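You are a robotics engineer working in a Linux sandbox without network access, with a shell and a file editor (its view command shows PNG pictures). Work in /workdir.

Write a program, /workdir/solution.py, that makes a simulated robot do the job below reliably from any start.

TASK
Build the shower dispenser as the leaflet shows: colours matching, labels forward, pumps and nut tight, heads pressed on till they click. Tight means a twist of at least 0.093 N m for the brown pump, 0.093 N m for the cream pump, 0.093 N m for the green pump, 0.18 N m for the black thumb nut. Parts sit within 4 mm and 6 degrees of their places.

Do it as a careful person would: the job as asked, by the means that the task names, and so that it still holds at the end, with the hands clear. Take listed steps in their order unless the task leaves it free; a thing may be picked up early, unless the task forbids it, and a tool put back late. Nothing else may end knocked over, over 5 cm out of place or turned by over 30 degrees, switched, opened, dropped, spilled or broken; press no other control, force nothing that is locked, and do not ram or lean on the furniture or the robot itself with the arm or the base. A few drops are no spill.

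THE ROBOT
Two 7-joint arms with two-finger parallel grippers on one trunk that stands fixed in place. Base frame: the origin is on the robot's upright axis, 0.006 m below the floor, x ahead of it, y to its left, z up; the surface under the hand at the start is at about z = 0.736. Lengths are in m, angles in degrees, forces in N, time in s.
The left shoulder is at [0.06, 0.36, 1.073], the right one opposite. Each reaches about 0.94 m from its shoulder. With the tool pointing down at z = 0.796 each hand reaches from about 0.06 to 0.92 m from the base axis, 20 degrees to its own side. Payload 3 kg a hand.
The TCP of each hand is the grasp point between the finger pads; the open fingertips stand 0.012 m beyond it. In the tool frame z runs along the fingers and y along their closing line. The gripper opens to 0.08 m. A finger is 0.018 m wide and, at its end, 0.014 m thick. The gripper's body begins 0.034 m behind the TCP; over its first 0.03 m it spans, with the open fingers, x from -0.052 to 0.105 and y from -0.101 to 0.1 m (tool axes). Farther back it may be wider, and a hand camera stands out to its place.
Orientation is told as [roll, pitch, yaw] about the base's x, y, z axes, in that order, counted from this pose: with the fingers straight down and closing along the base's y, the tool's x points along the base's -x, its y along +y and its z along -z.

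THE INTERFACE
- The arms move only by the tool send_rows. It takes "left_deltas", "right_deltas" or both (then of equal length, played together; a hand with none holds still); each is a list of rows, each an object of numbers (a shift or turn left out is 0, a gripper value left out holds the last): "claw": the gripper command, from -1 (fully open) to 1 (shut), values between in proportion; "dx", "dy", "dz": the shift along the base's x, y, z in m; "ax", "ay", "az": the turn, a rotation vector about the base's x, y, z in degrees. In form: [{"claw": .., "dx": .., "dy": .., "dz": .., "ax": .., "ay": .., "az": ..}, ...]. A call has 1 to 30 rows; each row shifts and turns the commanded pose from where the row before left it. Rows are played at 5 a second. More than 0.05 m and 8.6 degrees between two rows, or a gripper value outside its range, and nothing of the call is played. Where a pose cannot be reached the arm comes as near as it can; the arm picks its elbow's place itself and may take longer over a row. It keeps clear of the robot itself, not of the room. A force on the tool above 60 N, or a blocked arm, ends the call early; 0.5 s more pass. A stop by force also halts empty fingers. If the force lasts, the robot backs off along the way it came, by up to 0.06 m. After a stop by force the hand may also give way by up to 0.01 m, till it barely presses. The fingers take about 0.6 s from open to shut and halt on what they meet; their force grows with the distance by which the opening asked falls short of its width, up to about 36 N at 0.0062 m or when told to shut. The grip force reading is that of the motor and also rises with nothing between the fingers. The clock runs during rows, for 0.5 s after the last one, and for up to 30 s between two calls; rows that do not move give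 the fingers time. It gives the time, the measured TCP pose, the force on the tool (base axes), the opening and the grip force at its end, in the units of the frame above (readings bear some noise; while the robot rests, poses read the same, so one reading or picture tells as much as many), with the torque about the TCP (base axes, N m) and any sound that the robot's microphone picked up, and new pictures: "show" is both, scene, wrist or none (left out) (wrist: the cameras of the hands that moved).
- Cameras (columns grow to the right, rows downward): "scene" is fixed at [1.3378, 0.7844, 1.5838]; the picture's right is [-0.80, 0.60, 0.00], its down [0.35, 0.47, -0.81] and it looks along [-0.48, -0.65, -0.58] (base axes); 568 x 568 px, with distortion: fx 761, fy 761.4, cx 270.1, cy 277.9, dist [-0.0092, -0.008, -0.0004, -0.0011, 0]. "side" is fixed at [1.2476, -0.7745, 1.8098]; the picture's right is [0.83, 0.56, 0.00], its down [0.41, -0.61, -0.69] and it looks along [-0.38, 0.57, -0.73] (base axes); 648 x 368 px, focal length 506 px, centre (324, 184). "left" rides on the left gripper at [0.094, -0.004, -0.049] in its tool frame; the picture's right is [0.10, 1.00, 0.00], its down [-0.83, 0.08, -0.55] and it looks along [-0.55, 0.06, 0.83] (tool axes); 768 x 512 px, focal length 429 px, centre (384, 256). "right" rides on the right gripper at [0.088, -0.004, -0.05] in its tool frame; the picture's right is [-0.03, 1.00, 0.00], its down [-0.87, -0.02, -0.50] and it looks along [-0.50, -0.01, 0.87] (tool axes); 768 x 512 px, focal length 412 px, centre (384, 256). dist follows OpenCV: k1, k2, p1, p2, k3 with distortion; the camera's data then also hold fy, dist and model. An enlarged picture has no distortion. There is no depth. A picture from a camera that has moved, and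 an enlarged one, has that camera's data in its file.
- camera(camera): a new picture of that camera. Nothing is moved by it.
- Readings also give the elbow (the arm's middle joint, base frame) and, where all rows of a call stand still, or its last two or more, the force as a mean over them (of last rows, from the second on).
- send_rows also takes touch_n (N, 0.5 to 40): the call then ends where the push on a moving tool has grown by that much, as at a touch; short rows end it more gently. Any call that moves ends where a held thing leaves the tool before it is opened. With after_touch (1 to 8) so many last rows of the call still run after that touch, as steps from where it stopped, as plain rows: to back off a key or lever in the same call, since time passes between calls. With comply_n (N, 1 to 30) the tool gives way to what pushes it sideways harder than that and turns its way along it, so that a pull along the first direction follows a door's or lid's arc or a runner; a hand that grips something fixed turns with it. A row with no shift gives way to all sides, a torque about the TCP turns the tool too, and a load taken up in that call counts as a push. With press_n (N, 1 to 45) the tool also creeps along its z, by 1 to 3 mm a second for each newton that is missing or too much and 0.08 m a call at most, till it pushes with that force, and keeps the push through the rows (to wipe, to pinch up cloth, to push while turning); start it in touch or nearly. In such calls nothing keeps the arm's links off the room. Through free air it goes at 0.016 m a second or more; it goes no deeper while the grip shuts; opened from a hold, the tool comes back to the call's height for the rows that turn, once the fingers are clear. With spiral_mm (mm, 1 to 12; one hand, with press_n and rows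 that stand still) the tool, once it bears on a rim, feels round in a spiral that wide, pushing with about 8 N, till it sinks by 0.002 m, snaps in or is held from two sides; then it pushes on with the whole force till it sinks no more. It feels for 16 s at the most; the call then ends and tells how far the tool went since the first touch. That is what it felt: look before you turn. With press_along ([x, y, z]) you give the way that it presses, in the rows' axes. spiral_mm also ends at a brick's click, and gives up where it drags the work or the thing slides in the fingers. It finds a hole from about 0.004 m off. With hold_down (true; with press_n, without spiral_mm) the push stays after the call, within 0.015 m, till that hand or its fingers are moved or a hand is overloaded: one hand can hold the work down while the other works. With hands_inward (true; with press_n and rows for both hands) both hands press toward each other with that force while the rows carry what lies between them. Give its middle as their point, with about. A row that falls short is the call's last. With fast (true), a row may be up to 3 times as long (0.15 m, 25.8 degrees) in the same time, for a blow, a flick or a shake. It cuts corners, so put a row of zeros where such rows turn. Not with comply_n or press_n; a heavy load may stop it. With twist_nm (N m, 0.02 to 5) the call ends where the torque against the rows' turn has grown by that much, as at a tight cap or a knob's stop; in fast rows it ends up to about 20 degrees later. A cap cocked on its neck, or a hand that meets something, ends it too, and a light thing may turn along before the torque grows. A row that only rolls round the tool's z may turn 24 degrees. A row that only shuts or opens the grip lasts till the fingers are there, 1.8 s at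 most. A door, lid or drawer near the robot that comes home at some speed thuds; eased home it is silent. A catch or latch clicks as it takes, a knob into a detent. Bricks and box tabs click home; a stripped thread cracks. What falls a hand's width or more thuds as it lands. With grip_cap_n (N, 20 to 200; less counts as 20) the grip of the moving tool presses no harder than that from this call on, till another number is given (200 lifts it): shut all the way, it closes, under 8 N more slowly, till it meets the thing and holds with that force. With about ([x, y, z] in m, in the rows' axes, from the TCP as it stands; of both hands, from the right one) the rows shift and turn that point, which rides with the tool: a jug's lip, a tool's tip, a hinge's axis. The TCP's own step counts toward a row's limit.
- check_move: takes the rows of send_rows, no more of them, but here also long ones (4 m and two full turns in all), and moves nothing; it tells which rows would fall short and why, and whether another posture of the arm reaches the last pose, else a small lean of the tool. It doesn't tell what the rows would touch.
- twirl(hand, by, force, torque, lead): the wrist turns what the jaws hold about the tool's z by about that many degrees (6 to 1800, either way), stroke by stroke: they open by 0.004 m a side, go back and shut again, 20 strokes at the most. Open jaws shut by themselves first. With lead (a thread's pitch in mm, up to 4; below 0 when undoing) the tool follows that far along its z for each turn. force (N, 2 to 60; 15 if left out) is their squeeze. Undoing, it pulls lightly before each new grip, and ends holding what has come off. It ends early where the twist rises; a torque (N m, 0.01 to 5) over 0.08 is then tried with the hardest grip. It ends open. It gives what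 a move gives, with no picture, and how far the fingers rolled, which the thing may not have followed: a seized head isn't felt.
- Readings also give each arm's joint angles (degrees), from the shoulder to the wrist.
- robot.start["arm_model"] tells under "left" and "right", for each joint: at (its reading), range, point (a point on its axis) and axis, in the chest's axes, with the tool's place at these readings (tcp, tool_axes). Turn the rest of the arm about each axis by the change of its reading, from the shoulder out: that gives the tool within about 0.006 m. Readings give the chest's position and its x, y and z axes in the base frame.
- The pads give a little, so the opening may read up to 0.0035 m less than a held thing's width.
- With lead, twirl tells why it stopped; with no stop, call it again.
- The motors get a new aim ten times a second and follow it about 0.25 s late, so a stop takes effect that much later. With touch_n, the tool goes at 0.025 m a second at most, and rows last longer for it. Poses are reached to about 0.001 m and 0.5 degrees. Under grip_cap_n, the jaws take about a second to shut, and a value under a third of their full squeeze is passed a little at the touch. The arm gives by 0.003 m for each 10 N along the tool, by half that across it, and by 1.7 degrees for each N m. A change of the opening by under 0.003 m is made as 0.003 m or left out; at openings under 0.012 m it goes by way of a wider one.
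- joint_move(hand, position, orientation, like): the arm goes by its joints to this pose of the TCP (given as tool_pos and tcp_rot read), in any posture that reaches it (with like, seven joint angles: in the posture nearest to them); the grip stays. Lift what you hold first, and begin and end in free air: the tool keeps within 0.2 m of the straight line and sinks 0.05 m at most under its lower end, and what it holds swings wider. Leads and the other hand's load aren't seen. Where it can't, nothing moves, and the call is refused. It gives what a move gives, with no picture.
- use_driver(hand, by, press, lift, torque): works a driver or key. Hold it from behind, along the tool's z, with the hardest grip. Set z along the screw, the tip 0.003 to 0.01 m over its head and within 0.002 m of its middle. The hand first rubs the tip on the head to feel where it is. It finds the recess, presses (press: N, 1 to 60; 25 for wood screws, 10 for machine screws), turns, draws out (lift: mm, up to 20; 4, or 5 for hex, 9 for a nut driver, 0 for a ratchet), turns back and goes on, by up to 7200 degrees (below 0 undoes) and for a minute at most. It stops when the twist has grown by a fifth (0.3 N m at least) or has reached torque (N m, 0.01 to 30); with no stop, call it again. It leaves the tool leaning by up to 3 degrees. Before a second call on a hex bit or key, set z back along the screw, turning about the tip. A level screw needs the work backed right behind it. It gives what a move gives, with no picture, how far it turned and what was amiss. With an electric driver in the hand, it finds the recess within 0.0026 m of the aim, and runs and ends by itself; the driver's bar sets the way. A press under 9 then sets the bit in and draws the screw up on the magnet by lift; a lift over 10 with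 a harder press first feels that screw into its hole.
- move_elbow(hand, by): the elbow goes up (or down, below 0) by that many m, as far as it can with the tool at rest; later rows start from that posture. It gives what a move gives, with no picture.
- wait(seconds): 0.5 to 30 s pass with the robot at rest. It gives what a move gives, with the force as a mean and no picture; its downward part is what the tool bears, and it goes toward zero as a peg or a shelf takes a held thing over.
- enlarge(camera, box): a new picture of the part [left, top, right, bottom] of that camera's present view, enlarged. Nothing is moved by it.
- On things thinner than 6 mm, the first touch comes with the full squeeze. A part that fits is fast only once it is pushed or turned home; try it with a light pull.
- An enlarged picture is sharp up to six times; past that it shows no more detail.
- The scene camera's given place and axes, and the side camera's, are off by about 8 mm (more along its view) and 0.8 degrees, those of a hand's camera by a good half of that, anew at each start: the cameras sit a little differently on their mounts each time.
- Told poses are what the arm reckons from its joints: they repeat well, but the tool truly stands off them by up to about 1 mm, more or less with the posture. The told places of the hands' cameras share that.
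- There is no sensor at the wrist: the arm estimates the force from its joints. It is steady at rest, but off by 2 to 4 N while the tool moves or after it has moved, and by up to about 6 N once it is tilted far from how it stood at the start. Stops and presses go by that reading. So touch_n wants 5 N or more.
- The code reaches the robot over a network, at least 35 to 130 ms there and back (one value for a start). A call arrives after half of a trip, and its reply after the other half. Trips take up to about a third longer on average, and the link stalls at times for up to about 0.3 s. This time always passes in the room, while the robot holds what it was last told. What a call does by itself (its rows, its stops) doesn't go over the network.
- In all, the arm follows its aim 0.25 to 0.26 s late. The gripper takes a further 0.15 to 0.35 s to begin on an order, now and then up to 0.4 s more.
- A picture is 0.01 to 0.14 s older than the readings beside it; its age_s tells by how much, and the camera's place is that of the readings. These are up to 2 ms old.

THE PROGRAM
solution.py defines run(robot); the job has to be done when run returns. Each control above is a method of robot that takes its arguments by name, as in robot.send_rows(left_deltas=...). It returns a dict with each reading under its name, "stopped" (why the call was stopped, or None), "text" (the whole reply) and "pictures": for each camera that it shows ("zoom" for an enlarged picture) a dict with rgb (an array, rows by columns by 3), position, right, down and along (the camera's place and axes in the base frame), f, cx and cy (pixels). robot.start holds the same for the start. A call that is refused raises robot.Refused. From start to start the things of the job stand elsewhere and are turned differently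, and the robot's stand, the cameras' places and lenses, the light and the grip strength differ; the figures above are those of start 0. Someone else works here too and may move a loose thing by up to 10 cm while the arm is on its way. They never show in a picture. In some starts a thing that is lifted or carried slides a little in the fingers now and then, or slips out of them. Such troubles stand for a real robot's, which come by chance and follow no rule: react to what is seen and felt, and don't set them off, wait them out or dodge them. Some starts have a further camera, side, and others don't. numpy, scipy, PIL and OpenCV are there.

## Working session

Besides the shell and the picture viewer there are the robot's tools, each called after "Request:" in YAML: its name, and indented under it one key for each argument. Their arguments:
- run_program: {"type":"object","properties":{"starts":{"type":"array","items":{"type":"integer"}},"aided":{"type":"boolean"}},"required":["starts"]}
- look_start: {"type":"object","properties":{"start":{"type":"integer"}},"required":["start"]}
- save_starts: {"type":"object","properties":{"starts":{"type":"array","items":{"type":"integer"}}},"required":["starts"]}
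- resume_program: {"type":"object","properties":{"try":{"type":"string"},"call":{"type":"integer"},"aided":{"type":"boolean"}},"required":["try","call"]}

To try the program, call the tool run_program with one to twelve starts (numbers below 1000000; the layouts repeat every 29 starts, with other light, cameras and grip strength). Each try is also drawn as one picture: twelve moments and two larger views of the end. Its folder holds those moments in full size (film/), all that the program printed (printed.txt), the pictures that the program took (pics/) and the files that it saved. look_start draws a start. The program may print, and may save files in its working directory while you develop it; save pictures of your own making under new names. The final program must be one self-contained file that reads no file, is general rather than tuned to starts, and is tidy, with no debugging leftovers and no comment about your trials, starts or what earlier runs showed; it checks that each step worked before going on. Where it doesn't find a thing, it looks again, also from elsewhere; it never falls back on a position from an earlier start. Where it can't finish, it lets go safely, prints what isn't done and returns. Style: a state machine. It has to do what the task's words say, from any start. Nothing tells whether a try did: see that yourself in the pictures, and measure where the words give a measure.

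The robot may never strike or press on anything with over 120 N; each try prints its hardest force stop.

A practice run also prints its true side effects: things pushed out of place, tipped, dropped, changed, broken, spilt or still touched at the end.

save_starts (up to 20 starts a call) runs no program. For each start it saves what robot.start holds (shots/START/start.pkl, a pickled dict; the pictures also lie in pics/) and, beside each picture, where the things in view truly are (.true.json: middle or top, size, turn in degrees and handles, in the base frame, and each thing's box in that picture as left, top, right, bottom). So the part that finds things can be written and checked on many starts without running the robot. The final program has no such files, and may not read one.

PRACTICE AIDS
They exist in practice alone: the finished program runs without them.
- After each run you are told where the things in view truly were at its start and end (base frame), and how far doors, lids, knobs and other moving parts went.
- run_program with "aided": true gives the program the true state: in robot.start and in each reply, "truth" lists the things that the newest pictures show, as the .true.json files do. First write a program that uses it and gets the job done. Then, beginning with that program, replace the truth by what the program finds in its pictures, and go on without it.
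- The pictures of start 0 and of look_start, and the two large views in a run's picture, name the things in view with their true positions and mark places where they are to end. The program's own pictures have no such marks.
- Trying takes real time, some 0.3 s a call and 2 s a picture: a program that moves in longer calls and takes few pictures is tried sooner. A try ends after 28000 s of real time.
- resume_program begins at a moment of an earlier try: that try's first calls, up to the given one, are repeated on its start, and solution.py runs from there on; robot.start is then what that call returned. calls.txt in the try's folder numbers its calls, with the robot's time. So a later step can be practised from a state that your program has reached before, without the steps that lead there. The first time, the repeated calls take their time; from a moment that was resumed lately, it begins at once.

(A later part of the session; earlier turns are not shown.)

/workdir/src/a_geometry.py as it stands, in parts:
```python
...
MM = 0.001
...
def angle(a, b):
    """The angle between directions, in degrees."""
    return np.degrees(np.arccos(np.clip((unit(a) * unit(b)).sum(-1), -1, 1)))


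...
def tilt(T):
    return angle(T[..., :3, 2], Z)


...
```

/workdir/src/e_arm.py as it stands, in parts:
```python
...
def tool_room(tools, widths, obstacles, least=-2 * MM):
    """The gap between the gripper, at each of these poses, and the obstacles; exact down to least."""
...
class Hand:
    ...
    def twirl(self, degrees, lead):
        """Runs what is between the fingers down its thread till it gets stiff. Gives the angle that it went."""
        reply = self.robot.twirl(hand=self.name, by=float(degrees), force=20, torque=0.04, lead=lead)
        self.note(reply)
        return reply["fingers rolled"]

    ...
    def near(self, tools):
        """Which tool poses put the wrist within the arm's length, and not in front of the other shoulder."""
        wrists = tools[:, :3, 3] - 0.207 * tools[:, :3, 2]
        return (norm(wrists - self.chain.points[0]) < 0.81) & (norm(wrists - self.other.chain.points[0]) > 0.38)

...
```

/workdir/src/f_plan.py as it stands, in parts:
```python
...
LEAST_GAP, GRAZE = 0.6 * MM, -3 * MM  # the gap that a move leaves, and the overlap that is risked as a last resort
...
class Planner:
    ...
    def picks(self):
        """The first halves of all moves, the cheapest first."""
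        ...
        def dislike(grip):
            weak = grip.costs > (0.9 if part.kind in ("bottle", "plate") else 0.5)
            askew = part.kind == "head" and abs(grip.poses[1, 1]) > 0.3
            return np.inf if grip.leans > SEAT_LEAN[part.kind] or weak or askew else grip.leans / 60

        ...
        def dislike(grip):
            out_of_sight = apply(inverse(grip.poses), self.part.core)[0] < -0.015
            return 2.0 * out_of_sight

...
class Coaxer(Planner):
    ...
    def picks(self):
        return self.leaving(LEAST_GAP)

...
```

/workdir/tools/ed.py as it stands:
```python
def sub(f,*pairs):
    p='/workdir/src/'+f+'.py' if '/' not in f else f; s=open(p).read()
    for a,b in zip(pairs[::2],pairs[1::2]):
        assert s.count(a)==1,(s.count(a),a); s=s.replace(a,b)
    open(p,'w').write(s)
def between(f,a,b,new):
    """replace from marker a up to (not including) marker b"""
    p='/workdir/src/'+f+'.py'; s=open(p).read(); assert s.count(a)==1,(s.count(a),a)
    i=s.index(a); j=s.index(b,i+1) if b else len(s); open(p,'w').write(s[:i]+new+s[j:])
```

```bash
cd /workdir/tools; grep -n "def tilt" -A4 ../src/a_geometry.py; grep -n "def angle" -A4 ../src/a_geometry.py; PYTHONPATH=. python - <<'E'
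from ed import *
between('f_plan','''        ranked = sorted(((pick.cost + dislike(pick.grip), pick)''','''            keep = keep[tool_room(tools[keep], grip.widths + 8 * MM, self.others) > LEAST_GAP]''','''        leans = angle(goals[:, 2, :3], -np.reshape([pick.grip.poses[:3, 2] for pick in self.picks], (-1, 1, 3)))
        totals = np.add.outer([pick.cost + dislike(pick.grip) for pick in self.picks], goal_costs)
        totals += np.where(leans < 102, (leans / 90) ** 2, np.inf)
        bounds, any_spin = totals.min(1, initial=np.inf), self.part.round and (tilt(goals) < 45).all()
        best, least, tried, way_down = (None, None), np.inf, set(), np.array([rise * Z])
        for number in np.argsort(bounds, kind="stable"):
            if bounds[number] + 0.2 + 0.03 * len(tried) >= least or len(tried) > (120 if self.hasty else 300):
                break
            pick, total = self.picks[number], totals[number]
            hand, grip = pick.hand, pick.grip
            key = (hand.name, *(grip.poses[2] if any_spin else grip.poses[:3]).round(2).ravel())
            if key in tried:
                continue
            tried.add(key)
            tools = goals @ grip.poses
            keep = np.flatnonzero(hand.near(tools) & (total < least))
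''')
E
cd ../dev; export OPENBLAS_NUM_THREADS=1 ONLY=180; (timeout 560 python t72.py 22 1 3 4 6 7 9 > /tmp/a1.txt 2>&1 &  timeout 560 python t72.py 20 8 5 10 11 12 13 > /tmp/a2.txt 2>&1; wait); cat /tmp/a1.txt /tmp/a2.txt
```

```text
115:def tilt(T):
116-    return angle(T[..., :3, 2], Z)
117-
118-
119-def heading(direction):
33:def angle(a, b):
34-    """The angle between directions, in degrees."""
35-    return np.degrees(np.arccos(np.clip((unit(a) * unit(b)).sum(-1), -1, 1)))
36-
37-
22 h180 [ -67. -100.] spotR170>109 spotR59>30 seatR0>0 17s
22 n180 [175.  59.] coax FAIL 32s
1 h180 [ 6. 87.] coax spotR130>109 spotR80>30 seatR0>0 41s
1 n180 [223. -72.] spotL180>180 spotR160>109 spotR89>30 spotR29>0 seatR0>0 37s
3 h180 [-220.  -97.] spotR160>109 spotR70>30 seatR0>0 23s
3 n180 [ -11. -117.] spotL140>109 spotR80>19 seatR0>0 19s
4 h180 [230. -23.] spotL160>109 spotL89>31 seatL0>0 21s
4 n180 [-217.    2.] spotR160>109 ledge spotL89>30 spotL29>0 seatL0>0 26s
6 h180 [-67. 103.] coax spotR170>180 spotR140>109 spotR59>30 seatR0>0 54s
6 n180 [-201. -146.] spotR160>109 spotR89>30 seatR0>0 16s
7 h180 [-137.  -75.] spotR160>109 spotR59>31 seatR0>0 22s
7 n180 [-246.   55.] spotR160>109 spotR100>89 spotR70>19 seatR0>0 28s
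9 h180 [184.  81.] spotL160>180 spotR170>180 spotR160>109 spotR89>30 seatR0>0 34s
9 n180 [-252.   59.] spotR160>109 spotR89>30 seatR0>0 18s
20 h180 [-200.   96.] spotR160>109 spotR59>30 seatR0>0 19s
20 n180 [ -99. -131.] spotR180>180 spotR160>109 spotR89>30 seatR0>0 25s
8 h180 [-92. 103.] spotL130>99 spotL59>30 seatR0>0 19s
8 n180 [-11. -95.] spotR170>180 spotR160>99 spotR70>9 seatR0>0 32s
5 h180 [-112. -143.] spotL160>109 spotL89>31 seatR0>0 25s
5 n180 [ -48. -145.] rakeL0>180 spotL160>109 spotL89>30 seatL0>0 74s
10 h180 [ 238. -102.] spotL150>109 spotR59>30 seatR0>0 23s
10 n180 [-183.  -23.] spotR170>109 spotR100>89 spotR70>30 spotR39>0 seatR0>0 30s
11 h180 [-197.  -27.] spotR160>109 spotR80>30 seatR0>0 24s
11 n180 [-250. -120.] spotR170>180 spotR160>109 spotR89>30 spotR19>0 seatR0>0 41s
12 h180 [-123.   86.] spotR140>109 spotR89>30 seatR0>0 31s
12 n180 [-159.  -62.] spotR170>109 spotR89>30 seatR0>0 13s
13 h180 [180.  63.] coax FAIL 33s
13 n180 [-118. -129.] spotR169>109 spotR89>30 seatR0>0 17s
```

```bash
cd /workdir; python tools/lg.py 037_start21 174 178 -v | grep -v "joint  " | cut -c1-190; for s in 20 21 22 23 24 25 26 27; do echo $s $(grep -c "twirl" runs/*037_start$s/log.txt) $(grep -c "twist_nm" runs/*037_start$s/log.txt); done; for d in runs/*034*; do echo $d $(grep -c "twirl" $d/log.txt) $(grep -c "twist_nm" $d/log.txt); done; cat dev/harness.py | head -60
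```

```text
174 #569 r  {w: 36.4} z 0.9185 F [-0.7, -1.7, 0.1] w 36.3 g 0.1  |
174 #571 r [-1.3, -0.4, -49.9] {touch_n: 7} z 0.8687 F [-0.4, -1.3, 1.9] w 36.3 g 0.1  |
174 #572 r twirl  {by: 1800.0, force: 20, torque: 0.04, lead: 1.0} z 0.8672 F [-1.0, -2.5, 0.3] w 37.4 g 0.1 STOP the twist at the wrist rose to the torque asked for | finger
174 #573 r   z 0.8672 F [-1.0, -2.5, 0.4] w 37.4 g 0.0  |
174 #574 r  {w: 0.0} z 0.8673 F [0.0, -2.0, -0.4] w 23.3 g 48.3  |
174 #575 r [0.0, 0.0, -5.0]  z 0.8673 F [-4.3, -3.8, 9.6] w 23.3 g 48.0  |
174 #576 r  {twist_nm: 0.3} z 0.8673 F [-3.9, -2.1, 10.7] w 23.3 g 48.1  |
174 #577 r  {twist_nm: 0.3} z 0.8671 F [-1.5, -3.9, 12.0] w 23.3 g 47.4  |
174 #578 r [0.0, 0.0, 5.0]  z 0.8672 F [4.7, -0.9, 2.6] w 23.3 g 47.8  |
174 #579 r  {w: 36.4} z 0.8672 F [0.5, -1.7, 2.5] w 36.3 g 0.1  |
174 #580 r twirl  {by: 1800.0, force: 20, torque: 0.04, lead: 1.0} z 0.8670 F [1.1, -2.5, 0.6] w 37.4 g 0.1 STOP the twist at the wrist rose to the torque asked for | fingers
174 #581 r   z 0.8671 F [-0.4, -1.9, 0.1] w 37.4 g 0.0  |
174 #582 r  {w: 0.0} z 0.8671 F [-1.4, -1.6, 0.0] w 23.3 g 48.3  |
174 #583 r [0.0, 0.0, -5.0]  z 0.8671 F [-5.0, -3.1, 9.9] w 23.3 g 48.1  |
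174 #584 r  {twist_nm: 0.3} z 0.8670 F [-3.3, -2.2, 10.0] w 23.3 g 47.7  |
174 #585 r  {twist_nm: 0.3} z 0.8668 F [-2.7, -1.3, 9.3] w 23.3 g 47.9  |
174 #586 r [0.0, 0.0, 5.0]  z 0.8669 F [1.5, 0.3, 0.4] w 23.3 g 48.3  |
174 #587 r  {w: 36.4} z 0.8667 F [0.3, -2.0, 0.0] w 36.3 g 0.0  |
174 #588 r twirl  {by: 1800.0, force: 20, torque: 0.04, lead: 1.0} z 0.8664 F [-0.6, -1.2, 0.6] w 37.4 g 0.0 STOP the twist at the wrist rose to the torque asked for | finger
174 #589 r   z 0.8665 F [0.9, -2.6, -0.4] w 37.4 g 0.0  |
174 #590 r  {w: 0.0} z 0.8662 F [-0.8, -1.1, 0.1] w 23.3 g 48.0  |
174 #591 r [0.0, 0.0, -5.0]  z 0.8662 F [-3.8, -2.9, 9.7] w 23.3 g 48.0  |
174 #592 r  {twist_nm: 0.3} z 0.8661 F [-4.1, -2.9, 10.3] w 23.3 g 48.0  |
174 #593 r  {twist_nm: 0.3} z 0.8661 F [-1.1, -1.3, 1.3] w 23.3 g 48.4 STOP row 5: the torque grew by the amount asked |
174 #594 r  {w: 36.4} z 0.8661 F [-0.2, -1.7, 0.2] w 36.3 g 0.1  |
174 #595 r  {w: 36.4} z 0.8661 F [-0.2, -1.6, 0.2] w 36.3 g 0.1  |
174 #596 r [0.0, 0.0, 50.0] {touch_n: 15} z 0.9159 F [-1.8, -1.4, -0.3] w 36.3 g 0.1  |
174 SCREW bnu misfit 1.1 5.9 0.0 cpu 0
175 INSPE bnu tilt 0.9/0 err [-0.7 0.1 -0.2] yaw 131.5 misfit 0.5 5.9 0.9
177 #602 r  {w: 36.4} z 0.9161 F [0.7, -1.7, -0.2] w 36.3 g 0.1  |
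177 #604 r [-0.3, -0.2, -49.9] {touch_n: 7} z 0.8662 F [-0.8, -1.4, 0.1] w 36.3 g 0.0  |
177 #605 r twirl  {by: 1800.0, force: 20, torque: 0.04, lead: 1.0} z 0.8650 F [0.1, -0.5, 0.7] w 38.5 g 0.0 STOP the twist at the wrist rose to the torque asked for | fingers
177 #606 r   z 0.8650 F [-0.8, -2.8, -0.3] w 38.5 g 0.1  |
177 #607 r  {w: 0.0} z 0.8651 F [0.2, -0.4, 0.9] w 24.8 g 48.0  |
177 #608 r [0.0, 0.0, -5.0]  z 0.8651 F [-4.0, -2.5, 11.2] w 24.8 g 47.6  |
177 #609 r  {twist_nm: 0.3} z 0.8650 F [-4.8, -1.8, 10.3] w 24.8 g 48.5  |
177 #610 r  {twist_nm: 0.3} z 0.8649 F [-2.7, -2.7, 8.5] w 24.4 g 48.2  |
177 #611 r [0.0, 0.0, 5.0]  z 0.8649 F [1.8, -0.9, -0.8] w 24.4 g 48.0  |
177 #612 r  {w: 36.4} z 0.8650 F [-0.4, -2.5, 0.0] w 36.6 g 0.0  |
177 #613 r twirl  {by: 1800.0, force: 20, torque: 0.04, lead: 1.0} z 0.8637 F [-0.6, -1.4, -0.4] w 38.9 g 0.0 STOP the twist at the wrist rose to the torque asked for | finge
177 #614 r   z 0.8636 F [-0.5, -2.2, 0.7] w 38.9 g 0.0  |
177 #615 r  {w: 0.0} z 0.8637 F [1.0, -1.8, 0.9] w 24.4 g 48.1  |
177 #616 r [0.0, 0.0, -5.0]  z 0.8636 F [-4.0, -3.1, 11.3] w 24.4 g 48.3  |
177 #617 r  {twist_nm: 0.3} z 0.8632 F [-0.6, -1.5, 6.8] w 23.3 g 47.6  |
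177 #618 r  {twist_nm: 0.3} z 0.8630 F [-0.4, -3.1, 8.4] w 23.3 g 47.8  |
177 #619 r [0.0, 0.0, 5.0]  z 0.8631 F [4.2, -1.3, 1.0] w 23.3 g 48.2  |
177 #620 r  {w: 36.4} z 0.8631 F [-1.0, -2.6, 1.0] w 36.3 g 0.2  |
177 #621 r twirl  {by: 1800.0, force: 20, torque: 0.04, lead: 1.0} z 0.8628 F [-1.1, -0.4, 0.8] w 37.4 g 0.1 STOP the twist at the wrist rose to the torque asked for | finger
177 #622 r   z 0.8630 F [-0.2, -2.7, 1.4] w 37.4 g 0.0  |
177 #623 r  {w: 0.0} z 0.8629 F [-0.1, -3.1, 0.9] w 24.1 g 47.2  |
177 #624 r [0.0, 0.0, -5.0]  z 0.8629 F [-4.2, -4.7, 11.1] w 24.1 g 47.7  |
177 #625 r  {twist_nm: 0.3} z 0.8626 F [-1.7, -2.4, 9.1] w 23.3 g 47.9  |
177 #626 r  {twist_nm: 0.3} z 0.8625 F [-2.2, -1.2, 9.5] w 23.3 g 47.9  |
177 #627 r [0.0, 0.0, 5.0]  z 0.8625 F [2.1, 0.5, 0.5] w 23.3 g 48.4  |
177 #628 r  {w: 36.4} z 0.8632 F [-0.9, -2.0, -0.1] w 36.3 g 0.0  |
177 #629 r twirl  {by: 1800.0, force: 20, torque: 0.04, lead: 1.0} z 0.8629 F [0.3, -2.5, 1.1] w 37.4 g 0.1 STOP the twist at the wrist rose to the torque asked for | fingers
177 #630 r   z 0.8631 F [-1.1, -1.5, 1.0] w 37.4 g 0.1  |
177 #631 r  {w: 0.0} z 0.8631 F [-0.6, -1.9, 0.6] w 23.3 g 48.1  |
177 #632 r [0.0, 0.0, -5.0]  z 0.8631 F [-4.8, -3.5, 10.6] w 23.3 g 47.8  |
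177 #633 r  {twist_nm: 0.3} z 0.8630 F [-4.4, -3.3, 9.5] w 23.3 g 48.0  |
177 #634 r  {twist_nm: 0.3} z 0.8629 F [-1.9, -1.2, 9.2] w 23.3 g 47.9  |
177 #635 r [0.0, 0.0, 5.0]  z 0.8629 F [2.2, 0.2, 0.0] w 23.3 g 48.0  |
177 #636 r  {w: 36.4} z 0.8629 F [-0.8, -1.8, -0.3] w 36.3 g 0.0  |
177 #637 r twirl  {by: 1800.0, force: 20, torque: 0.04, lead: 1.0} z 0.8627 F [0.0, -1.7, 0.9] w 37.4 g 0.0 STOP the twist at the wrist rose to the torque asked for | fingers
177 #638 r   z 0.8626 F [-0.5, -2.2, 0.4] w 37.4 g 0.0  |
177 #639 r  {w: 0.0} z 0.8627 F [-0.7, -2.0, 0.4] w 23.7 g 48.2  |
177 #640 r [0.0, 0.0, -5.0]  z 0.8627 F [-4.3, -3.3, 9.8] w 23.3 g 47.4  |
177 #641 r  {twist_nm: 0.3} z 0.8626 F [-5.1, -2.2, 10.3] w 23.3 g 47.9  |
177 #642 r  {twist_nm: 0.3} z 0.8624 F [-2.1, -2.0, 9.2] w 23.3 g 48.1  |
177 #643 r [0.0, 0.0, 5.0]  z 0.8624 F [2.3, -0.1, 0.1] w 23.3 g 48.4  |
177 #644 r  {w: 36.4} z 0.8624 F [-0.3, -1.9, -0.3] w 36.3 g 0.0  |
177 #645 r twirl  {by: 1800.0, force: 20, torque: 0.04, lead: 1.0} z 0.8622 F [-1.4, -1.1, -0.1] w 37.4 g 0.0 STOP the twist at the wrist rose to the torque asked for | finge
177 #646 r   z 0.8625 F [-0.8, -1.7, -0.5] w 37.4 g 0.1  |
177 #647 r  {w: 0.0} z 0.8618 F [-2.5, -3.6, 0.2] w 23.3 g 47.6  |
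177 #648 r [0.0, 0.0, -5.0]  z 0.8618 F [-4.6, -4.1, 7.6] w 23.3 g 47.9  |
177 #649 r  {twist_nm: 0.3} z 0.8615 F [-5.3, -3.5, 6.8] w 23.3 g 47.8  |
177 #650 r  {twist_nm: 0.3} z 0.8613 F [-1.4, -2.6, 7.2] w 23.3 g 47.8  |
177 #651 r [0.0, 0.0, 5.0]  z 0.8613 F [2.9, -0.9, 0.8] w 23.3 g 47.8  |
177 #652 r  {w: 36.4} z 0.8624 F [-0.5, -1.8, -1.4] w 36.3 g 0.1  |
177 #653 r twirl  {by: 1800.0, force: 20, torque: 0.04, lead: 1.0} z 0.8619 F [-0.3, -0.7, 0.4] w 37.4 g 0.0 STOP the twist at the wrist rose to the torque asked for | finger
177 #654 r   z 0.8622 F [-0.8, -2.0, 0.9] w 37.4 g 0.0  |
177 #655 r  {w: 0.0} z 0.8620 F [0.6, -2.6, -0.6] w 23.3 g 47.9  |
177 #656 r [0.0, 0.0, -5.0]  z 0.8620 F [-3.4, -3.8, 9.2] w 23.3 g 48.3  |
177 #657 r  {twist_nm: 0.3} z 0.8618 F [-2.1, -2.9, 8.9] w 23.3 g 48.3  |
177 #658 r  {twist_nm: 0.3} z 0.8616 F [0.5, -3.1, 8.2] w 23.3 g 47.2  |
177 #659 r [0.0, 0.0, 5.0]  z 0.8616 F [4.6, -1.3, -0.4] w 23.3 g 48.2  |
177 #660 r  {w: 36.4} z 0.8616 F [0.4, -0.7, -0.4] w 36.3 g 0.0  |
177 #661 r twirl  {by: 1800.0, force: 20, torque: 0.04, lead: 1.0} z 0.8614 F [0.1, -2.4, 0.2] w 37.4 g 0.1 STOP the twist at the wrist rose to the torque asked for | fingers
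177 #662 r   z 0.8615 F [-0.7, -1.9, -0.9] w 37.4 g 0.0  |
177 #663 r  {w: 0.0} z 0.8614 F [1.4, -2.3, -0.6] w 23.3 g 48.2  |
177 #664 r [0.0, 0.0, -5.0]  z 0.8613 F [-3.5, -3.5, 9.8] w 23.3 g 47.8  |
177 #665 r  {twist_nm: 0.3} z 0.8612 F [-3.1, -5.7, 8.8] w 23.3 g 48.3  |
177 #666 r  {twist_nm: 0.3} z 0.8612 F [-3.0, -4.5, 9.7] w 23.3 g 48.0  |
177 #667 r [0.0, 0.0, 5.0]  z 0.8612 F [-0.8, -1.8, 0.3] w 23.3 g 48.3  |
177 #668 r  {w: 36.4} z 0.8611 F [-1.0, -1.1, 0.1] w 36.3 g 0.1  |
177 #669 r twirl  {by: 1800.0, force: 20, torque: 0.04, lead: 1.0} z 0.8609 F [-0.5, -2.9, 0.4] w 37.4 g 0.0 STOP the twist at the wrist rose to the torque asked for | finger
177 #670 r   z 0.8609 F [-0.8, -1.3, 0.0] w 37.4 g 0.0  |
177 #671 r  {w: 0.0} z 0.8608 F [-2.4, -0.8, 0.2] w 24.4 g 48.4  |
177 #672 r [0.0, 0.0, -5.0]  z 0.8608 F [-5.8, -2.3, 9.9] w 24.4 g 48.4  |
177 #673 r  {twist_nm: 0.3} z 0.8603 F [-4.8, -0.9, 7.5] w 23.3 g 47.9  |
177 #674 r  {twist_nm: 0.3} z 0.8602 F [-1.6, -1.0, 7.3] w 23.3 g 48.0  |
177 #675 r [0.0, 0.0, 5.0]  z 0.8602 F [2.7, 0.6, 0.5] w 23.3 g 47.2  |
177 #676 r  {w: 36.4} z 0.8602 F [-0.9, -1.9, 0.5] w 36.3 g 0.0  |
177 #677 r twirl  {by: 1800.0, force: 20, torque: 0.04, lead: 1.0} z 0.8600 F [-0.4, -2.6, 0.1] w 37.4 g 0.1 STOP the twist at the wrist rose to the torque asked for | finger
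177 #678 r   z 0.8602 F [-0.7, -1.7, 0.6] w 37.4 g 0.0  |
177 #679 r  {w: 0.0} z 0.8602 F [-0.1, -1.2, 0.9] w 24.1 g 47.9  |
177 #680 r [0.0, 0.0, -5.0]  z 0.8602 F [-4.3, -2.7, 10.8] w 24.1 g 47.6  |
177 #681 r  {twist_nm: 0.3} z 0.8597 F [0.3, -1.9, 0.4] w 23.3 g 48.2 STOP row 26: the torque grew by the amount asked |
177 #682 r  {w: 36.4} z 0.8597 F [-1.1, -2.4, 0.5] w 36.3 g 0.0  |
177 #683 r  {w: 36.4} z 0.8597 F [-1.1, -2.4, 0.4] w 36.3 g 0.1  |
177 #684 r [0.0, 0.0, 50.0] {touch_n: 15} z 0.9094 F [-0.9, -2.3, 0.4] w 36.3 g 0.0  |
177 SCREW bnu misfit 0.4 0.1 0.0 cpu 1
178 INSPE bnu tilt 2.5/0 err [-1. 0.2 -0.6] yaw 121.4 misfit 0.7 0.8 2.5
20 6 3
21 18 28
22 11 8
23 13 6
24 4 2
25 9 4
26 12 5
27 13 8
runs/034_start12 6 4
runs/034_start13 5 4
runs/034_start18 6 4
runs/034_start19 6 4
runs/034_start5 7 4
runs/034_start6 6 4
"""dev only: logging wrapper round the robot, checkpoints, overlays"""
import numpy; numpy.set_printoptions(suppress=True,legacy='1.25',linewidth=200)
import pickle,time,json,os,re,sys,cv2,numpy as np
class Logged:
    def __init__(s,robot):
        s.r=robot; s.start=robot.start; s.Refused=robot.Refused; s.n=0; s.clock=0; s.state=''; s.truth={t['name']:t for t in robot.start.get('truth',[])}
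    def __getstate__(s): return {'start':s.start,'n':s.n,'truth':s.truth}
    def __setstate__(s,d): s.__dict__.update(d)
    def __getattr__(s,name):
        if name.startswith('_') or name=='r': raise AttributeError(name)
        def call(**k):
            s.n+=1
            if os.path.exists('STOP') or os.path.exists('/workdir/STOP'): raise KeyboardInterrupt
            r=getattr(s.r,name)(**k); s.clock=r.get('clock',s.clock)
            s.truth.update({t['name']:t for t in r.get('truth') or []})
            h=k.get('hand') or ('left' if 'left_deltas' in k else 'right' if 'right_deltas' in k else None)
            if h and (name!='joint_move' or r['stopped'] or 'heard' in r['text']):
                rows=k.get(h+'_deltas',[]); d=[round(1000*sum(x.get(a,0) for x in rows),1) for a in ('dx','dy','dz')]
                opt={a:b for a,b in k.items() if not a.endswith('deltas') and a not in('hand','like','position','orientation')}
                if rows and 'claw' in rows[0]: opt['w']=round(40*(1-rows[0]['claw']),1)
                extra=[l for l in r['text'].splitlines() if l.strip() and not re.match(r'(left|right|stopped|clock|chest|truth|Played \d+ of|played)',l)]
                print(f"   #{s.n} {h[0]} {name[:5]} {d if any(d) else ''} {opt or ''} z {r[h+'_tool_pos'][2]:.4f} F {r[h+'_ft_force']} Tz {r[h+'_ft_torque'][2]} w {1000*r[h+'_gripper_width']:.1f} g {r[h+'_grip_force']} {'STOP '+re.sub(r'; the commanded.*|stopped in | \(.* hand\)','',r['stopped']).replace('the force on the tool changed by as much as was asked','touch') if r['stopped'] else ''} | {' '.join(extra)[:260]}".replace("'",''),flush=True)
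            return r
        return call
def overlay(ns,name,view,bodies,others=None):
    img=view.rgb.copy()
    for b in bodies:
        if b.pose is None: continue
        t=ns['Trace'](b,view,bodies if others is None else others,4000)
        for p in view.project(ns['apply'](b.pose,b.shape.points[t.index]))[0]: cv2.circle(img,tuple(np.round(p*8).astype(int).tolist()),7,(255,0,255),-1,cv2.LINE_AA,3)
    os.makedirs('ov',exist_ok=True); cv2.imwrite(f'ov/{name}.jpg',img[...,::-1],[cv2.IMWRITE_JPEG_QUALITY,92])
def checkpoint(job,tag):
    pickle.dump(job,open(f'ck_{job.robot.n}.pkl','wb')); print('CHECKPOINT',job.robot.n,tag,flush=True)
def restore(robot,path):
    job=pickle.load(open(path,'rb')); job.robot.r=robot; job.robot.Refused=robot.Refused
    r=robot.wait(seconds=0.5); job.robot.n+=1
    for h in job.hands: h.note(r)
    return job

def quiet():
    sys.stdout=open('log.txt','w',buffering=1)
```

```bash
cd /workdir; grep -hE "twirl|twist_nm" runs/*037_start21/log.txt | sed -E 's/\{by: ([0-9.]+).*\} z/by \1 z/; s/F \[[^]]*\]//; s/the twist at the wrist rose to the torque asked for/TW/; s/the torque grew by the amount asked/TQ/' | cut -c1-150 | head -32; echo; for d in runs/*034* runs/*037_start2[3567]; do echo $d; grep -hE "twirl|twist_nm" $d/log.txt | sed -E 's/\{by: ([0-9]+).*lead: ([0-9]).*\} z/by \1 L\2 z/; s/F \[[^]]*\]//; s/the twist at the wrist rose to the torque asked for/TW/; s/the torque grew by the amount asked/TQ/; s/ +/ /g; s/#[0-9]+ . //; s/w [0-9.]+ g [0-9.]+//; s/send_ //; s/fingers rolled//' | cut -c1-80 | tr '\n' ';' ; echo; done
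```

```text
   #297 r twirl  by 1129.8798113419357 z 0.8469  Tz 0.06 w 48.1 g 0.0 STOP TW | fingers rolled: 724.0 strokes: 7
   #301 r send_  {twist_nm: 0.17} z 0.8464  Tz 0.1 w 30.3 g 47.6 STOP row 5: TQ | 
   #412 r twirl  by 1021.2176591633001 z 0.8467  Tz 0.07 w 47.7 g 0.0  | fingers rolled: 532.0 strokes: 8
   #413 r twirl  by 489.21765916330014 z 0.8457  Tz 0.02 w 47.7 g 0.1 STOP TW | fingers rolled: 186.0 strokes: 6
   #417 r send_  {twist_nm: 0.17} z 0.8448  Tz 0.27 w 30.3 g 48.2 STOP row 16: TQ | 
   #467 r twirl  by 1091.4360076562987 z 0.8460  Tz 0.11 w 47.7 g 0.2  | fingers rolled: 711.0 strokes: 7
   #468 r twirl  by 380.43600765629867 z 0.8459  Tz 0.11 w 47.7 g 0.0 STOP TW | fingers rolled: 32.0 strokes: 2
   #472 r send_  {twist_nm: 0.17} z 0.8452  Tz 0.16 w 30.3 g 47.4 STOP row 10: TQ | 
   #572 r twirl  by 1800.0 z 0.8672  Tz 0.1 w 37.4 g 0.1 STOP TW | fingers rolled: 362.0 strokes: 7
   #576 r send_  {twist_nm: 0.3} z 0.8673  Tz 0.07 w 23.3 g 48.1  | 
   #577 r send_  {twist_nm: 0.3} z 0.8671  Tz 0.06 w 23.3 g 47.4  | 
   #580 r twirl  by 1800.0 z 0.8670  Tz 0.06 w 37.4 g 0.1 STOP TW | fingers rolled: 75.0 strokes: 3
   #584 r send_  {twist_nm: 0.3} z 0.8670  Tz 0.1 w 23.3 g 47.7  | 
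   #585 r send_  {twist_nm: 0.3} z 0.8668  Tz 0.07 w 23.3 g 47.9  | 
   #588 r twirl  by 1800.0 z 0.8664  Tz 0.04 w 37.4 g 0.0 STOP TW | fingers rolled: 75.0 strokes: 3
   #592 r send_  {twist_nm: 0.3} z 0.8661  Tz 0.0 w 23.3 g 48.0  | 
   #593 r send_  {twist_nm: 0.3} z 0.8661  Tz 0.23 w 23.3 g 48.4 STOP row 5: TQ | 
   #605 r twirl  by 1800.0 z 0.8650  Tz 0.12 w 38.5 g 0.0 STOP TW | fingers rolled: 245.0 strokes: 7
   #609 r send_  {twist_nm: 0.3} z 0.8650  Tz 0.07 w 24.8 g 48.5  | 
   #610 r send_  {twist_nm: 0.3} z 0.8649  Tz 0.06 w 24.4 g 48.2  | 
   #613 r twirl  by 1800.0 z 0.8637  Tz 0.08 w 38.9 g 0.0 STOP TW | fingers rolled: 337.0 strokes: 9
   #617 r send_  {twist_nm: 0.3} z 0.8632  Tz 0.17 w 23.3 g 47.6  | 
   #618 r send_  {twist_nm: 0.3} z 0.8630  Tz 0.03 w 23.3 g 47.8  | 
   #621 r twirl  by 1800.0 z 0.8628  Tz 0.14 w 37.4 g 0.1 STOP TW | fingers rolled: 85.0 strokes: 3
   #625 r send_  {twist_nm: 0.3} z 0.8626  Tz 0.08 w 23.3 g 47.9  | 
   #626 r send_  {twist_nm: 0.3} z 0.8625  Tz 0.11 w 23.3 g 47.9  | 
   #629 r twirl  by 1800.0 z 0.8629  Tz 0.16 w 37.4 g 0.1 STOP TW | fingers rolled: 75.0 strokes: 3
   #633 r send_  {twist_nm: 0.3} z 0.8630  Tz 0.2 w 23.3 g 48.0  | 
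   #634 r send_  {twist_nm: 0.3} z 0.8629  Tz 0.05 w 23.3 g 47.9  | 
   #637 r twirl  by 1800.0 z 0.8627  Tz 0.06 w 37.4 g 0.0 STOP TW | fingers rolled: 114.0 strokes: 4
   #641 r send_  {twist_nm: 0.3} z 0.8626  Tz 0.1 w 23.3 g 47.9  | 
   #642 r send_  {twist_nm: 0.3} z 0.8624  Tz 0.11 w 23.3 g 48.1  | 

runs/034_start12
 twirl by 1151 L3 z 0.8441 Tz -0.1  STOP TW | : 806.0 strokes: 7; {twist_nm: 0.17} z 0.8441 Tz 0.12  STOP row 11: TQ | ; twirl by 1085 L3 z 0.8462 Tz 0.25  STOP TW | : 806.0 strokes: 7; {twist_nm: 0.17} z 0.8463 Tz 0.36  STOP row 7: TQ | ; twirl by 1240 L3 z 0.8477 Tz 0.02  STOP TW | : 816.0 strokes: 7; {twist_nm: 0.17} z 0.8480 Tz 0.27  STOP row 3: TQ | ; twirl by 1800 L1 z 0.8645 Tz 0.05  | : 890.0 strokes: 6; twirl by 1800 L1 z 0.8614 Tz 0.15  | : 900.0 strokes: 6; twirl by 1596 L1 z 0.8611 Tz 0.17  STOP TW | : 136.0 strokes: 3; {twist_nm: 0.3} z 0.8610 Tz 0.18  STOP row 14: TQ | ;
runs/034_start13
 twirl by 1254 L3 z 0.8540 Tz 0.02  STOP TW | hardest press of base, trunk or ar; {twist_nm: 0.17} z 0.8545 Tz 0.02  STOP row 5: TQ | hardest press of base, trun; twirl by 1070 L3 z 0.8516 Tz 0.14  STOP TW | hardest press of base, trunk or ar; {twist_nm: 0.17} z 0.8516 Tz 0.2  STOP row 4: TQ | hardest press of base, trunk; twirl by 1056 L3 z 0.8521 Tz 0.11  STOP TW | hardest press of base, trunk or ar; {twist_nm: 0.17} z 0.8525 Tz 0.14  STOP row 4: TQ | hardest press of base, trun; twirl by 1800 L1 z 0.8711 Tz 0.07  | hardest press of base, trunk or arm so far; twirl by 1800 L1 z 0.8681 Tz -0.1  STOP TW | hardest press of base, trunk or ar; {twist_nm: 0.3} z 0.8685 Tz -0.15  STOP row 19: TQ | hardest press of base, tru;
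runs/034_start18
 twirl by 1108 L3 z 0.8448 Tz 0.1  STOP TW | : 644.0 strokes: 6; {twist_nm: 0.17} z 0.8445 Tz 0.09  STOP row 6: TQ | ; twirl by 1033 L3 z 0.8435 Tz 0.01  STOP TW | : 637.0 strokes: 6; {twist_nm: 0.17} z 0.8433 Tz 0.16  STOP row 6: TQ | ; twirl by 1131 L3 z 0.8453 Tz 0.04  STOP TW | : 627.0 strokes: 6; {twist_nm: 0.17} z 0.8454 Tz 0.12  STOP row 4: TQ | ; twirl by 1800 L1 z 0.8631 Tz 0.06  | : 890.0 strokes: 6; twirl by 1800 L1 z 0.8611 Tz 0.0  | : 900.0 strokes: 6; twirl by 1723 L1 z 0.8609 Tz -0.02  STOP TW | : 185.0 strokes: 4; {twist_nm: 0.3} z 0.8611 Tz -0.25  STOP row 16: TQ | ;
runs/034_start19
 twirl by 1049 L3 z 0.8441 Tz 0.0  STOP TW | : 601.0 strokes: 6; {twist_nm: 0.17} z 0.8443 Tz 0.12  STOP row 6: TQ | ; twirl by 1020 L3 z 0.8439 Tz -0.09  STOP TW | : 602.0 strokes: 6; {twist_nm: 0.17} z 0.8437 Tz -0.01  STOP row 5: TQ | ; twirl by 908 L3 z 0.8436 Tz -0.13  STOP TW | : 591.0 strokes: 6; {twist_nm: 0.17} z 0.8430 Tz -0.11  STOP row 8: TQ | ; twirl by 1800 L1 z 0.8630 Tz 0.06  | : 880.0 strokes: 6; twirl by 1800 L1 z 0.8610 Tz 0.09  | : 910.0 strokes: 6; twirl by 1800 L1 z 0.8578 Tz 0.1  STOP TW | : 724.0 strokes: 7; {twist_nm: 0.3} z 0.8579 Tz 0.09  STOP row 4: TQ | ;
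runs/034_start5
 twirl by 1108 L3 z 0.8544 Tz -0.05  STOP TW | : 668.0 strokes: 6; {twist_nm: 0.17} z 0.8543 Tz -0.23  STOP row 4: TQ | ; twirl by 1136 L3 z 0.8554 Tz -0.04  STOP TW | : 657.0 strokes: 6; {twist_nm: 0.17} z 0.8550 Tz -0.21  STOP row 4: TQ | ; twirl by 1080 L3 z 0.8556 Tz -0.07  STOP TW | : 663.0 strokes: 6; {twist_nm: 0.17} z 0.8556 Tz 0.01  STOP row 5: TQ | ; twirl by 1800 L1 z 0.8762 Tz -0.13  | : 880.0 strokes: 6; twirl by 1800 L1 z 0.8751 Tz -0.11  | : 710.0 strokes: 5; twirl by 1800 L1 z 0.8737 Tz -0.11  | : 720.0 strokes: 5; twirl by 1639 L1 z 0.8737 Tz -0.25  STOP TW | : 42.0 strokes: 2; {twist_nm: 0.3} z 0.8740 Tz 0.0  STOP row 13: TQ | ;
runs/034_start6
 twirl by 1160 L3 z 0.8498 Tz -0.08  STOP TW | : 637.0 strokes: 6; {twist_nm: 0.17} z 0.8501 Tz 0.06  STOP row 5: TQ | ; twirl by 1159 L3 z 0.8497 Tz -0.04  STOP TW | : 637.0 strokes: 6; {twist_nm: 0.17} z 0.8495 Tz -0.06  STOP row 4: TQ | ; twirl by 1226 L3 z 0.8486 Tz -0.04  STOP TW | : 637.0 strokes: 6; {twist_nm: 0.17} z 0.8487 Tz -0.08  STOP row 6: TQ | ; twirl by 1800 L1 z 0.8683 Tz 0.07  | : 900.0 strokes: 6; twirl by 1800 L1 z 0.8665 Tz -0.17  | : 900.0 strokes: 6; twirl by 1800 L1 z 0.8658 Tz -0.15  STOP TW | : 678.0 strokes: 6; {twist_nm: 0.3} z 0.8657 Tz -0.06  STOP row 21: TQ | ;
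runs/037_start23
 twirl by 1052 L3 z 0.8540 Tz -0.02  | : 509.0 strokes: 8; twirl by 543 L3 z 0.8524 Tz 0.07  STOP TW | : 213.0 strokes: 4; {twist_nm: 0.17} z 0.8522 Tz 0.1  STOP row 6: TQ | ; twirl by 1028 L3 z 0.8552 Tz -0.02  | : 460.0 strokes: 11; twirl by 568 L3 z 0.8535 Tz 0.06  STOP TW | : 260.0 strokes: 8; {twist_nm: 0.17} z 0.8534 Tz 0.23  STOP row 19: TQ | ; twirl by 1165 L3 z 0.8539 Tz -0.03  | : 700.0 strokes: 9; twirl by 465 L3 z 0.8542 Tz 0.09  STOP TW | : 12.0 strokes: 2; {twist_nm: 0.17} z 0.8541 Tz 0.06  STOP row 13: TQ | ; twirl by 1800 L1 z 0.8751 Tz -0.13  | : 340.0 strokes: 10; twirl by 1800 L1 z 0.8749 Tz 0.12  | : 356.0 strokes: 11; twirl by 1800 L1 z 0.8747 Tz -0.17  STOP TW | : 145.0 strokes: 5; {twist_nm: 0.3} z 0.8744 Tz 0.02  | ; {twist_nm: 0.3} z 0.8744 Tz 0.09  | ; twirl by 1800 L1 z 0.8739 Tz 0.03  | : 280.0 strokes: 9; twirl by 1800 L1 z 0.8720 Tz -0.08  | : 542.0 strokes: 10; twirl by 1800 L1 z 0.8713 Tz -0.12  | : 298.0 strokes: 9; twirl by 1800 L1 z 0.8708 Tz 0.02  STOP TW | : 331.0 strokes: 7; {twist_nm: 0.3} z 0.8708 Tz -0.25  STOP row 25: TQ | ;
runs/037_start25
 twirl by 1110 L3 z 0.8622 Tz -0.11  | : 340.0 strokes: 10; twirl by 770 L3 z 0.8605 Tz 0.02  STOP TW | : 328.0 strokes: 4; {twist_nm: 0.17} z 0.8604 Tz -0.07  STOP row 6: TQ | ; twirl by 1063 L3 z 0.8595 Tz 0.08  STOP TW | : 678.0 strokes: 6; {twist_nm: 0.17} z 0.8599 Tz -0.03  STOP row 5: TQ | ; twirl by 1043 L3 z 0.8614 Tz -0.05  | : 402.0 strokes: 9; twirl by 641 L3 z 0.8592 Tz -0.03  STOP TW | : 267.0 strokes: 4; {twist_nm: 0.17} z 0.8590 Tz 0.03  STOP row 16: TQ | ; twirl by 1800 L1 z 0.8785 Tz 0.03  | : 518.0 strokes: 9; twirl by 1800 L1 z 0.8776 Tz 0.09  | : 588.0 strokes: 7; twirl by 1800 L1 z 0.8763 Tz -0.21  | : 491.0 strokes: 7; twirl by 1734 L1 z 0.8759 Tz 0.03  STOP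 TW | : 143.0 strokes: 4; {twist_nm: 0.3} z 0.8760 Tz 0.16  STOP row 15: TQ | ;
runs/037_start26
 twirl by 1002 L3 z 0.8377 Tz 0.06  | : 421.0 strokes: 10; twirl by 581 L3 z 0.8371 Tz 0.1  STOP TW | : 222.0 strokes: 6; {twist_nm: 0.17} z 0.8368 Tz 0.12  STOP row 14: TQ | ; twirl by 1046 L3 z 0.8388 Tz 0.07  | : 410.0 strokes: 10; twirl by 636 L3 z 0.8371 Tz 0.07  STOP TW | : 227.0 strokes: 4; {twist_nm: 0.17} z 0.8371 Tz 0.19  STOP row 17: TQ | ; twirl by 1058 L3 z 0.8377 Tz 0.19  | : 421.0 strokes: 9; twirl by 637 L3 z 0.8371 Tz 0.02  STOP TW | : 216.0 strokes: 4; {twist_nm: 0.17} z 0.8371 Tz 0.15  STOP row 10: TQ | ; twirl by 1800 L1 z 0.8546 Tz 0.1  | : 298.0 strokes: 9; twirl by 1800 L1 z 0.8539 Tz 0.21  | : 542.0 strokes: 10; twirl by 1800 L1 z 0.8523 Tz 0.0  | : 350.0 strokes: 8; twirl by 1800 L1 z 0.8515 Tz -0.01  | : 298.0 strokes: 9; twirl by 1800 L1 z 0.8499 Tz 0.11  | : 351.0 strokes: 8; twirl by 1503 L1 z 0.8501 Tz 0.13  STOP TW | : 48.0 strokes: 2; {twist_nm: 0.3} z 0.8497 Tz 0.23  | ; {twist_nm: 0.3} z 0.8495 Tz 0.1  STOP row 16: TQ | ;
runs/037_start27
 twirl by 1061 L3 z 0.8497 Tz 0.11  | : 410.0 strokes: 7; twirl by 651 L3 z 0.8479 Tz 0.0  STOP TW | : 288.0 strokes: 8; {twist_nm: 0.17} z 0.8473 Tz 0.06  STOP row 28: TQ | ; twirl by 1119 L3 z 0.8501 Tz -0.02  | : 460.0 strokes: 9; twirl by 659 L3 z 0.8483 Tz 0.09  STOP TW | : 263.0 strokes: 6; {twist_nm: 0.17} z 0.8484 Tz 0.06  STOP row 14: TQ | ; twirl by 1114 L3 z 0.8497 Tz -0.16  | : 402.0 strokes: 9; twirl by 712 L3 z 0.8487 Tz -0.09  STOP TW | : 313.0 strokes: 9; {twist_nm: 0.17} z 0.8487 Tz -0.08  STOP row 5: TQ | ; twirl by 1800 L1 z 0.8687 Tz -0.15  | : 349.0 strokes: 10; twirl by 1800 L1 z 0.8671 Tz -0.15  | : 599.0 strokes: 9; twirl by 1800 L1 z 0.8666 Tz -0.14  STOP TW | : 150.0 strokes: 6; {twist_nm: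 0.3} z 0.8664 Tz -0.08  | ; {twist_nm: 0.3} z 0.8663 Tz -0.21  | ; twirl by 1800 L1 z 0.8653 Tz -0.22  | : 350.0 strokes: 9; twirl by 1800 L1 z 0.8637 Tz -0.27  | : 357.0 strokes: 8; twirl by 1800 L1 z 0.8637 Tz -0.1  STOP TW | : 135.0 strokes: 5; {twist_nm: 0.3} z 0.8633 Tz -0.06  | ; {twist_nm: 0.3} z 0.8633 Tz -0.02  | ; twirl by 1720 L1 z 0.8635 Tz -0.11  STOP TW | : 0.0 strokes: 2; {twist_nm: 0.3} z 0.8632 Tz -0.2  STOP row 19: TQ | ;
```

```bash
cd /workdir; ls -d runs/*037_start24; sed -n 342,347p runs/*037_start24/calls.txt | cut -c1-200; cat > solution.py <<'E'
import numpy as np
def run(robot):
    def go(dz=0,claw=None,n=2,**k):
        row={'dz':dz/n,**{a:k.pop(a)/n for a in ('dx','dy','az') if a in k}}
        if claw is not None: row['claw']=1-claw/40
        r=robot.send_rows(left_deltas=[row]*n,show='wrist',**k)
        t={x['name']:x for x in r.get('truth') or []}
        print(row,r['left_tool_pos'],r['left_ft_force'],r['left_gripper_width'],r['left_grip_force'],r['stopped'],[(n[:9],t[n]['centre'],t[n].get('tilt')) for n in ('brown pump','brown dispenser bottle','dispenser holder') if n in t])
        return t.get('brown pump',{}).get('centre',[0,0,0])[2]
    z0=go()
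    go(claw=37.4)
    z=go(0.012)
    if z<z0+0.005:
        print('free'); go(0.038); return
    go(-0.012,touch_n=6); go(claw=50)
    z=go(0.012)
    if z<z0+0.005:
        print('free after wide'); return
    go(-0.012,touch_n=6); go(claw=0); go(claw=37.4)
    z=go(0.012)
    print('stuck' if z>z0+0.005 else 'free after regrip')
E
```

```text
runs/037_start24
342 701.9 s send_rows
343 708.6 s send_rows
344 710.0 s send_rows
345 712.6 s send_rows
346 714.2 s joint_move
347 715.3 s send_rows
```

Request:
resume_program:
  try: "037_start24"
  call: 343
  aided: true

```text
start 24: the program ran to its end; ended at 715 s after 6 calls; force stops 0; side effects: the hand isn't clear of shower set bottle0; picture: runs/038_start24/film.png
truly, at the start (base frame, m): brown dispenser bottle middle [0.727, -0.141, 0.789], turned 110.0 degrees; cream dispenser bottle middle [0.826, -0.279, 0.781], turned 2.0 degrees; green dispenser bottle middle [0.67, -0.094, 0.789], turned -124.0 degrees; lock plate middle [0.85, -0.121, 0.752], turned -161.0 degrees; brown pump middle [0.738, 0.262, 0.759], turned 79.0 degrees; cream pump middle [0.627, 0.004, 0.75], turned 7.0 degrees; green pump middle [0.542, 0.342, 0.759], turned -158.0 degrees; black thumb nut middle [0.76, 0.381, 0.751], turned -100.0 degrees; brown pump head middle [0.621, 0.085, 0.753], turned -104.0 degrees; cream pump head middle [0.687, 0.371, 0.753], turned -39.0 degrees; green pump head middle [0.829, 0.22, 0.753], turned -148.0 degrees; shower dispenser leaflet middle [0.465, 0.029, 0.862], turned 104.0 degrees; dispenser holder middle [0.717, 0.09, 0.803], turned 104.0 degrees; dispenser work board middle [0.746, 0.097, 0.774], turned 104.0 degrees
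truly, at the end (base frame, m): brown dispenser bottle middle [0.739, 0.031, 0.797], turned 102.0 degrees; cream dispenser bottle middle [0.725, 0.09, 0.797], turned 102.0 degrees; green dispenser bottle middle [0.713, 0.149, 0.797], turned 102.0 degrees; lock plate middle [0.85, -0.121, 0.752], turned -161.0 degrees; brown pump middle [0.739, 0.031, 0.826], turned 119.0 degrees; cream pump middle [0.625, -0.002, 0.75], turned -77.0 degrees; green pump middle [0.713, 0.149, 0.819], turned -23.0 degrees; black thumb nut middle [0.76, 0.381, 0.751], turned -100.0 degrees; brown pump head middle [0.788, 0.328, 0.753], turned -61.0 degrees; cream pump head middle [0.687, 0.371, 0.753], turned -39.0 degrees; green pump head middle [0.829, 0.22, 0.753], turned -148.0 degrees; dispenser holder middle [0.715, 0.088, 0.803], turned 102.0 degrees; dispenser work board middle [0.746, 0.097, 0.774], turned 104.0 degrees; shower dispenser leaflet middle [0.465, 0.029, 0.862], turned 104.0 degrees
{'dz': 0.0} [0.7415, 0.0337, 0.8552] [0.8, -0.1, 2.0] 0.0284 60.2 None [('brown pum', [0.742, 0.033, 0.826], 0), ('brown dis', [0.742, 0.033, 0.797], 0), ('dispenser', [0.717, 0.09, 0.803], 0)]
{'dz': 0.0, 'claw': 0.06500000000000006} [0.7417, 0.0337, 0.8554] [1.1, 0.4, 2.5] 0.0373 0.1 None [('brown pum', [0.74, 0.031, 0.827], 3), ('brown dis', [0.741, 0.032, 0.798], 3), ('dispenser', [0.717, 0.09, 0.803], 0)]
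{'dz': 0.006} [0.7413, 0.0337, 0.8669] [0.5, -0.1, -1.0] 0.0373 0.2 None [('brown pum', [0.74, 0.031, 0.838], 2), ('brown dis', [0.741, 0.031, 0.809], 2), ('dispenser', [0.717, 0.09, 0.803], 0)]
{'dz': -0.006} [0.7415, 0.0339, 0.8554] [0.8, 0.1, 1.1] 0.0373 0.1 stopped in row 2 (left hand): the force on the tool changed by as much as was asked; the commanded pose now lies on the row's line, as far along as the tool got [('brown pum', [0.74, 0.031, 0.827], 3), ('brown dis', [0.741, 0.032, 0.798], 3), ('dispenser', [0.717, 0.09, 0.803], 0)]
{'dz': 0.0, 'claw': -0.25} [0.7414, 0.0339, 0.8553] [0.6, -0.1, 0.1] 0.0502 0.0 None [('brown pum', [0.739, 0.031, 0.826], 0), ('brown dis', [0.739, 0.031, 0.797], 0), ('dispenser', [0.715, 0.088, 0.803], 0)]
{'dz': 0.006} [0.7416, 0.0338, 0.8673] [1.9, 0.4, -0.7] 0.0502 0.0 None [('brown pum', [0.739, 0.031, 0.826], 0), ('brown dis', [0.739, 0.031, 0.797], 0), ('dispenser', [0.715, 0.088, 0.803], 0)]
free after wide
```

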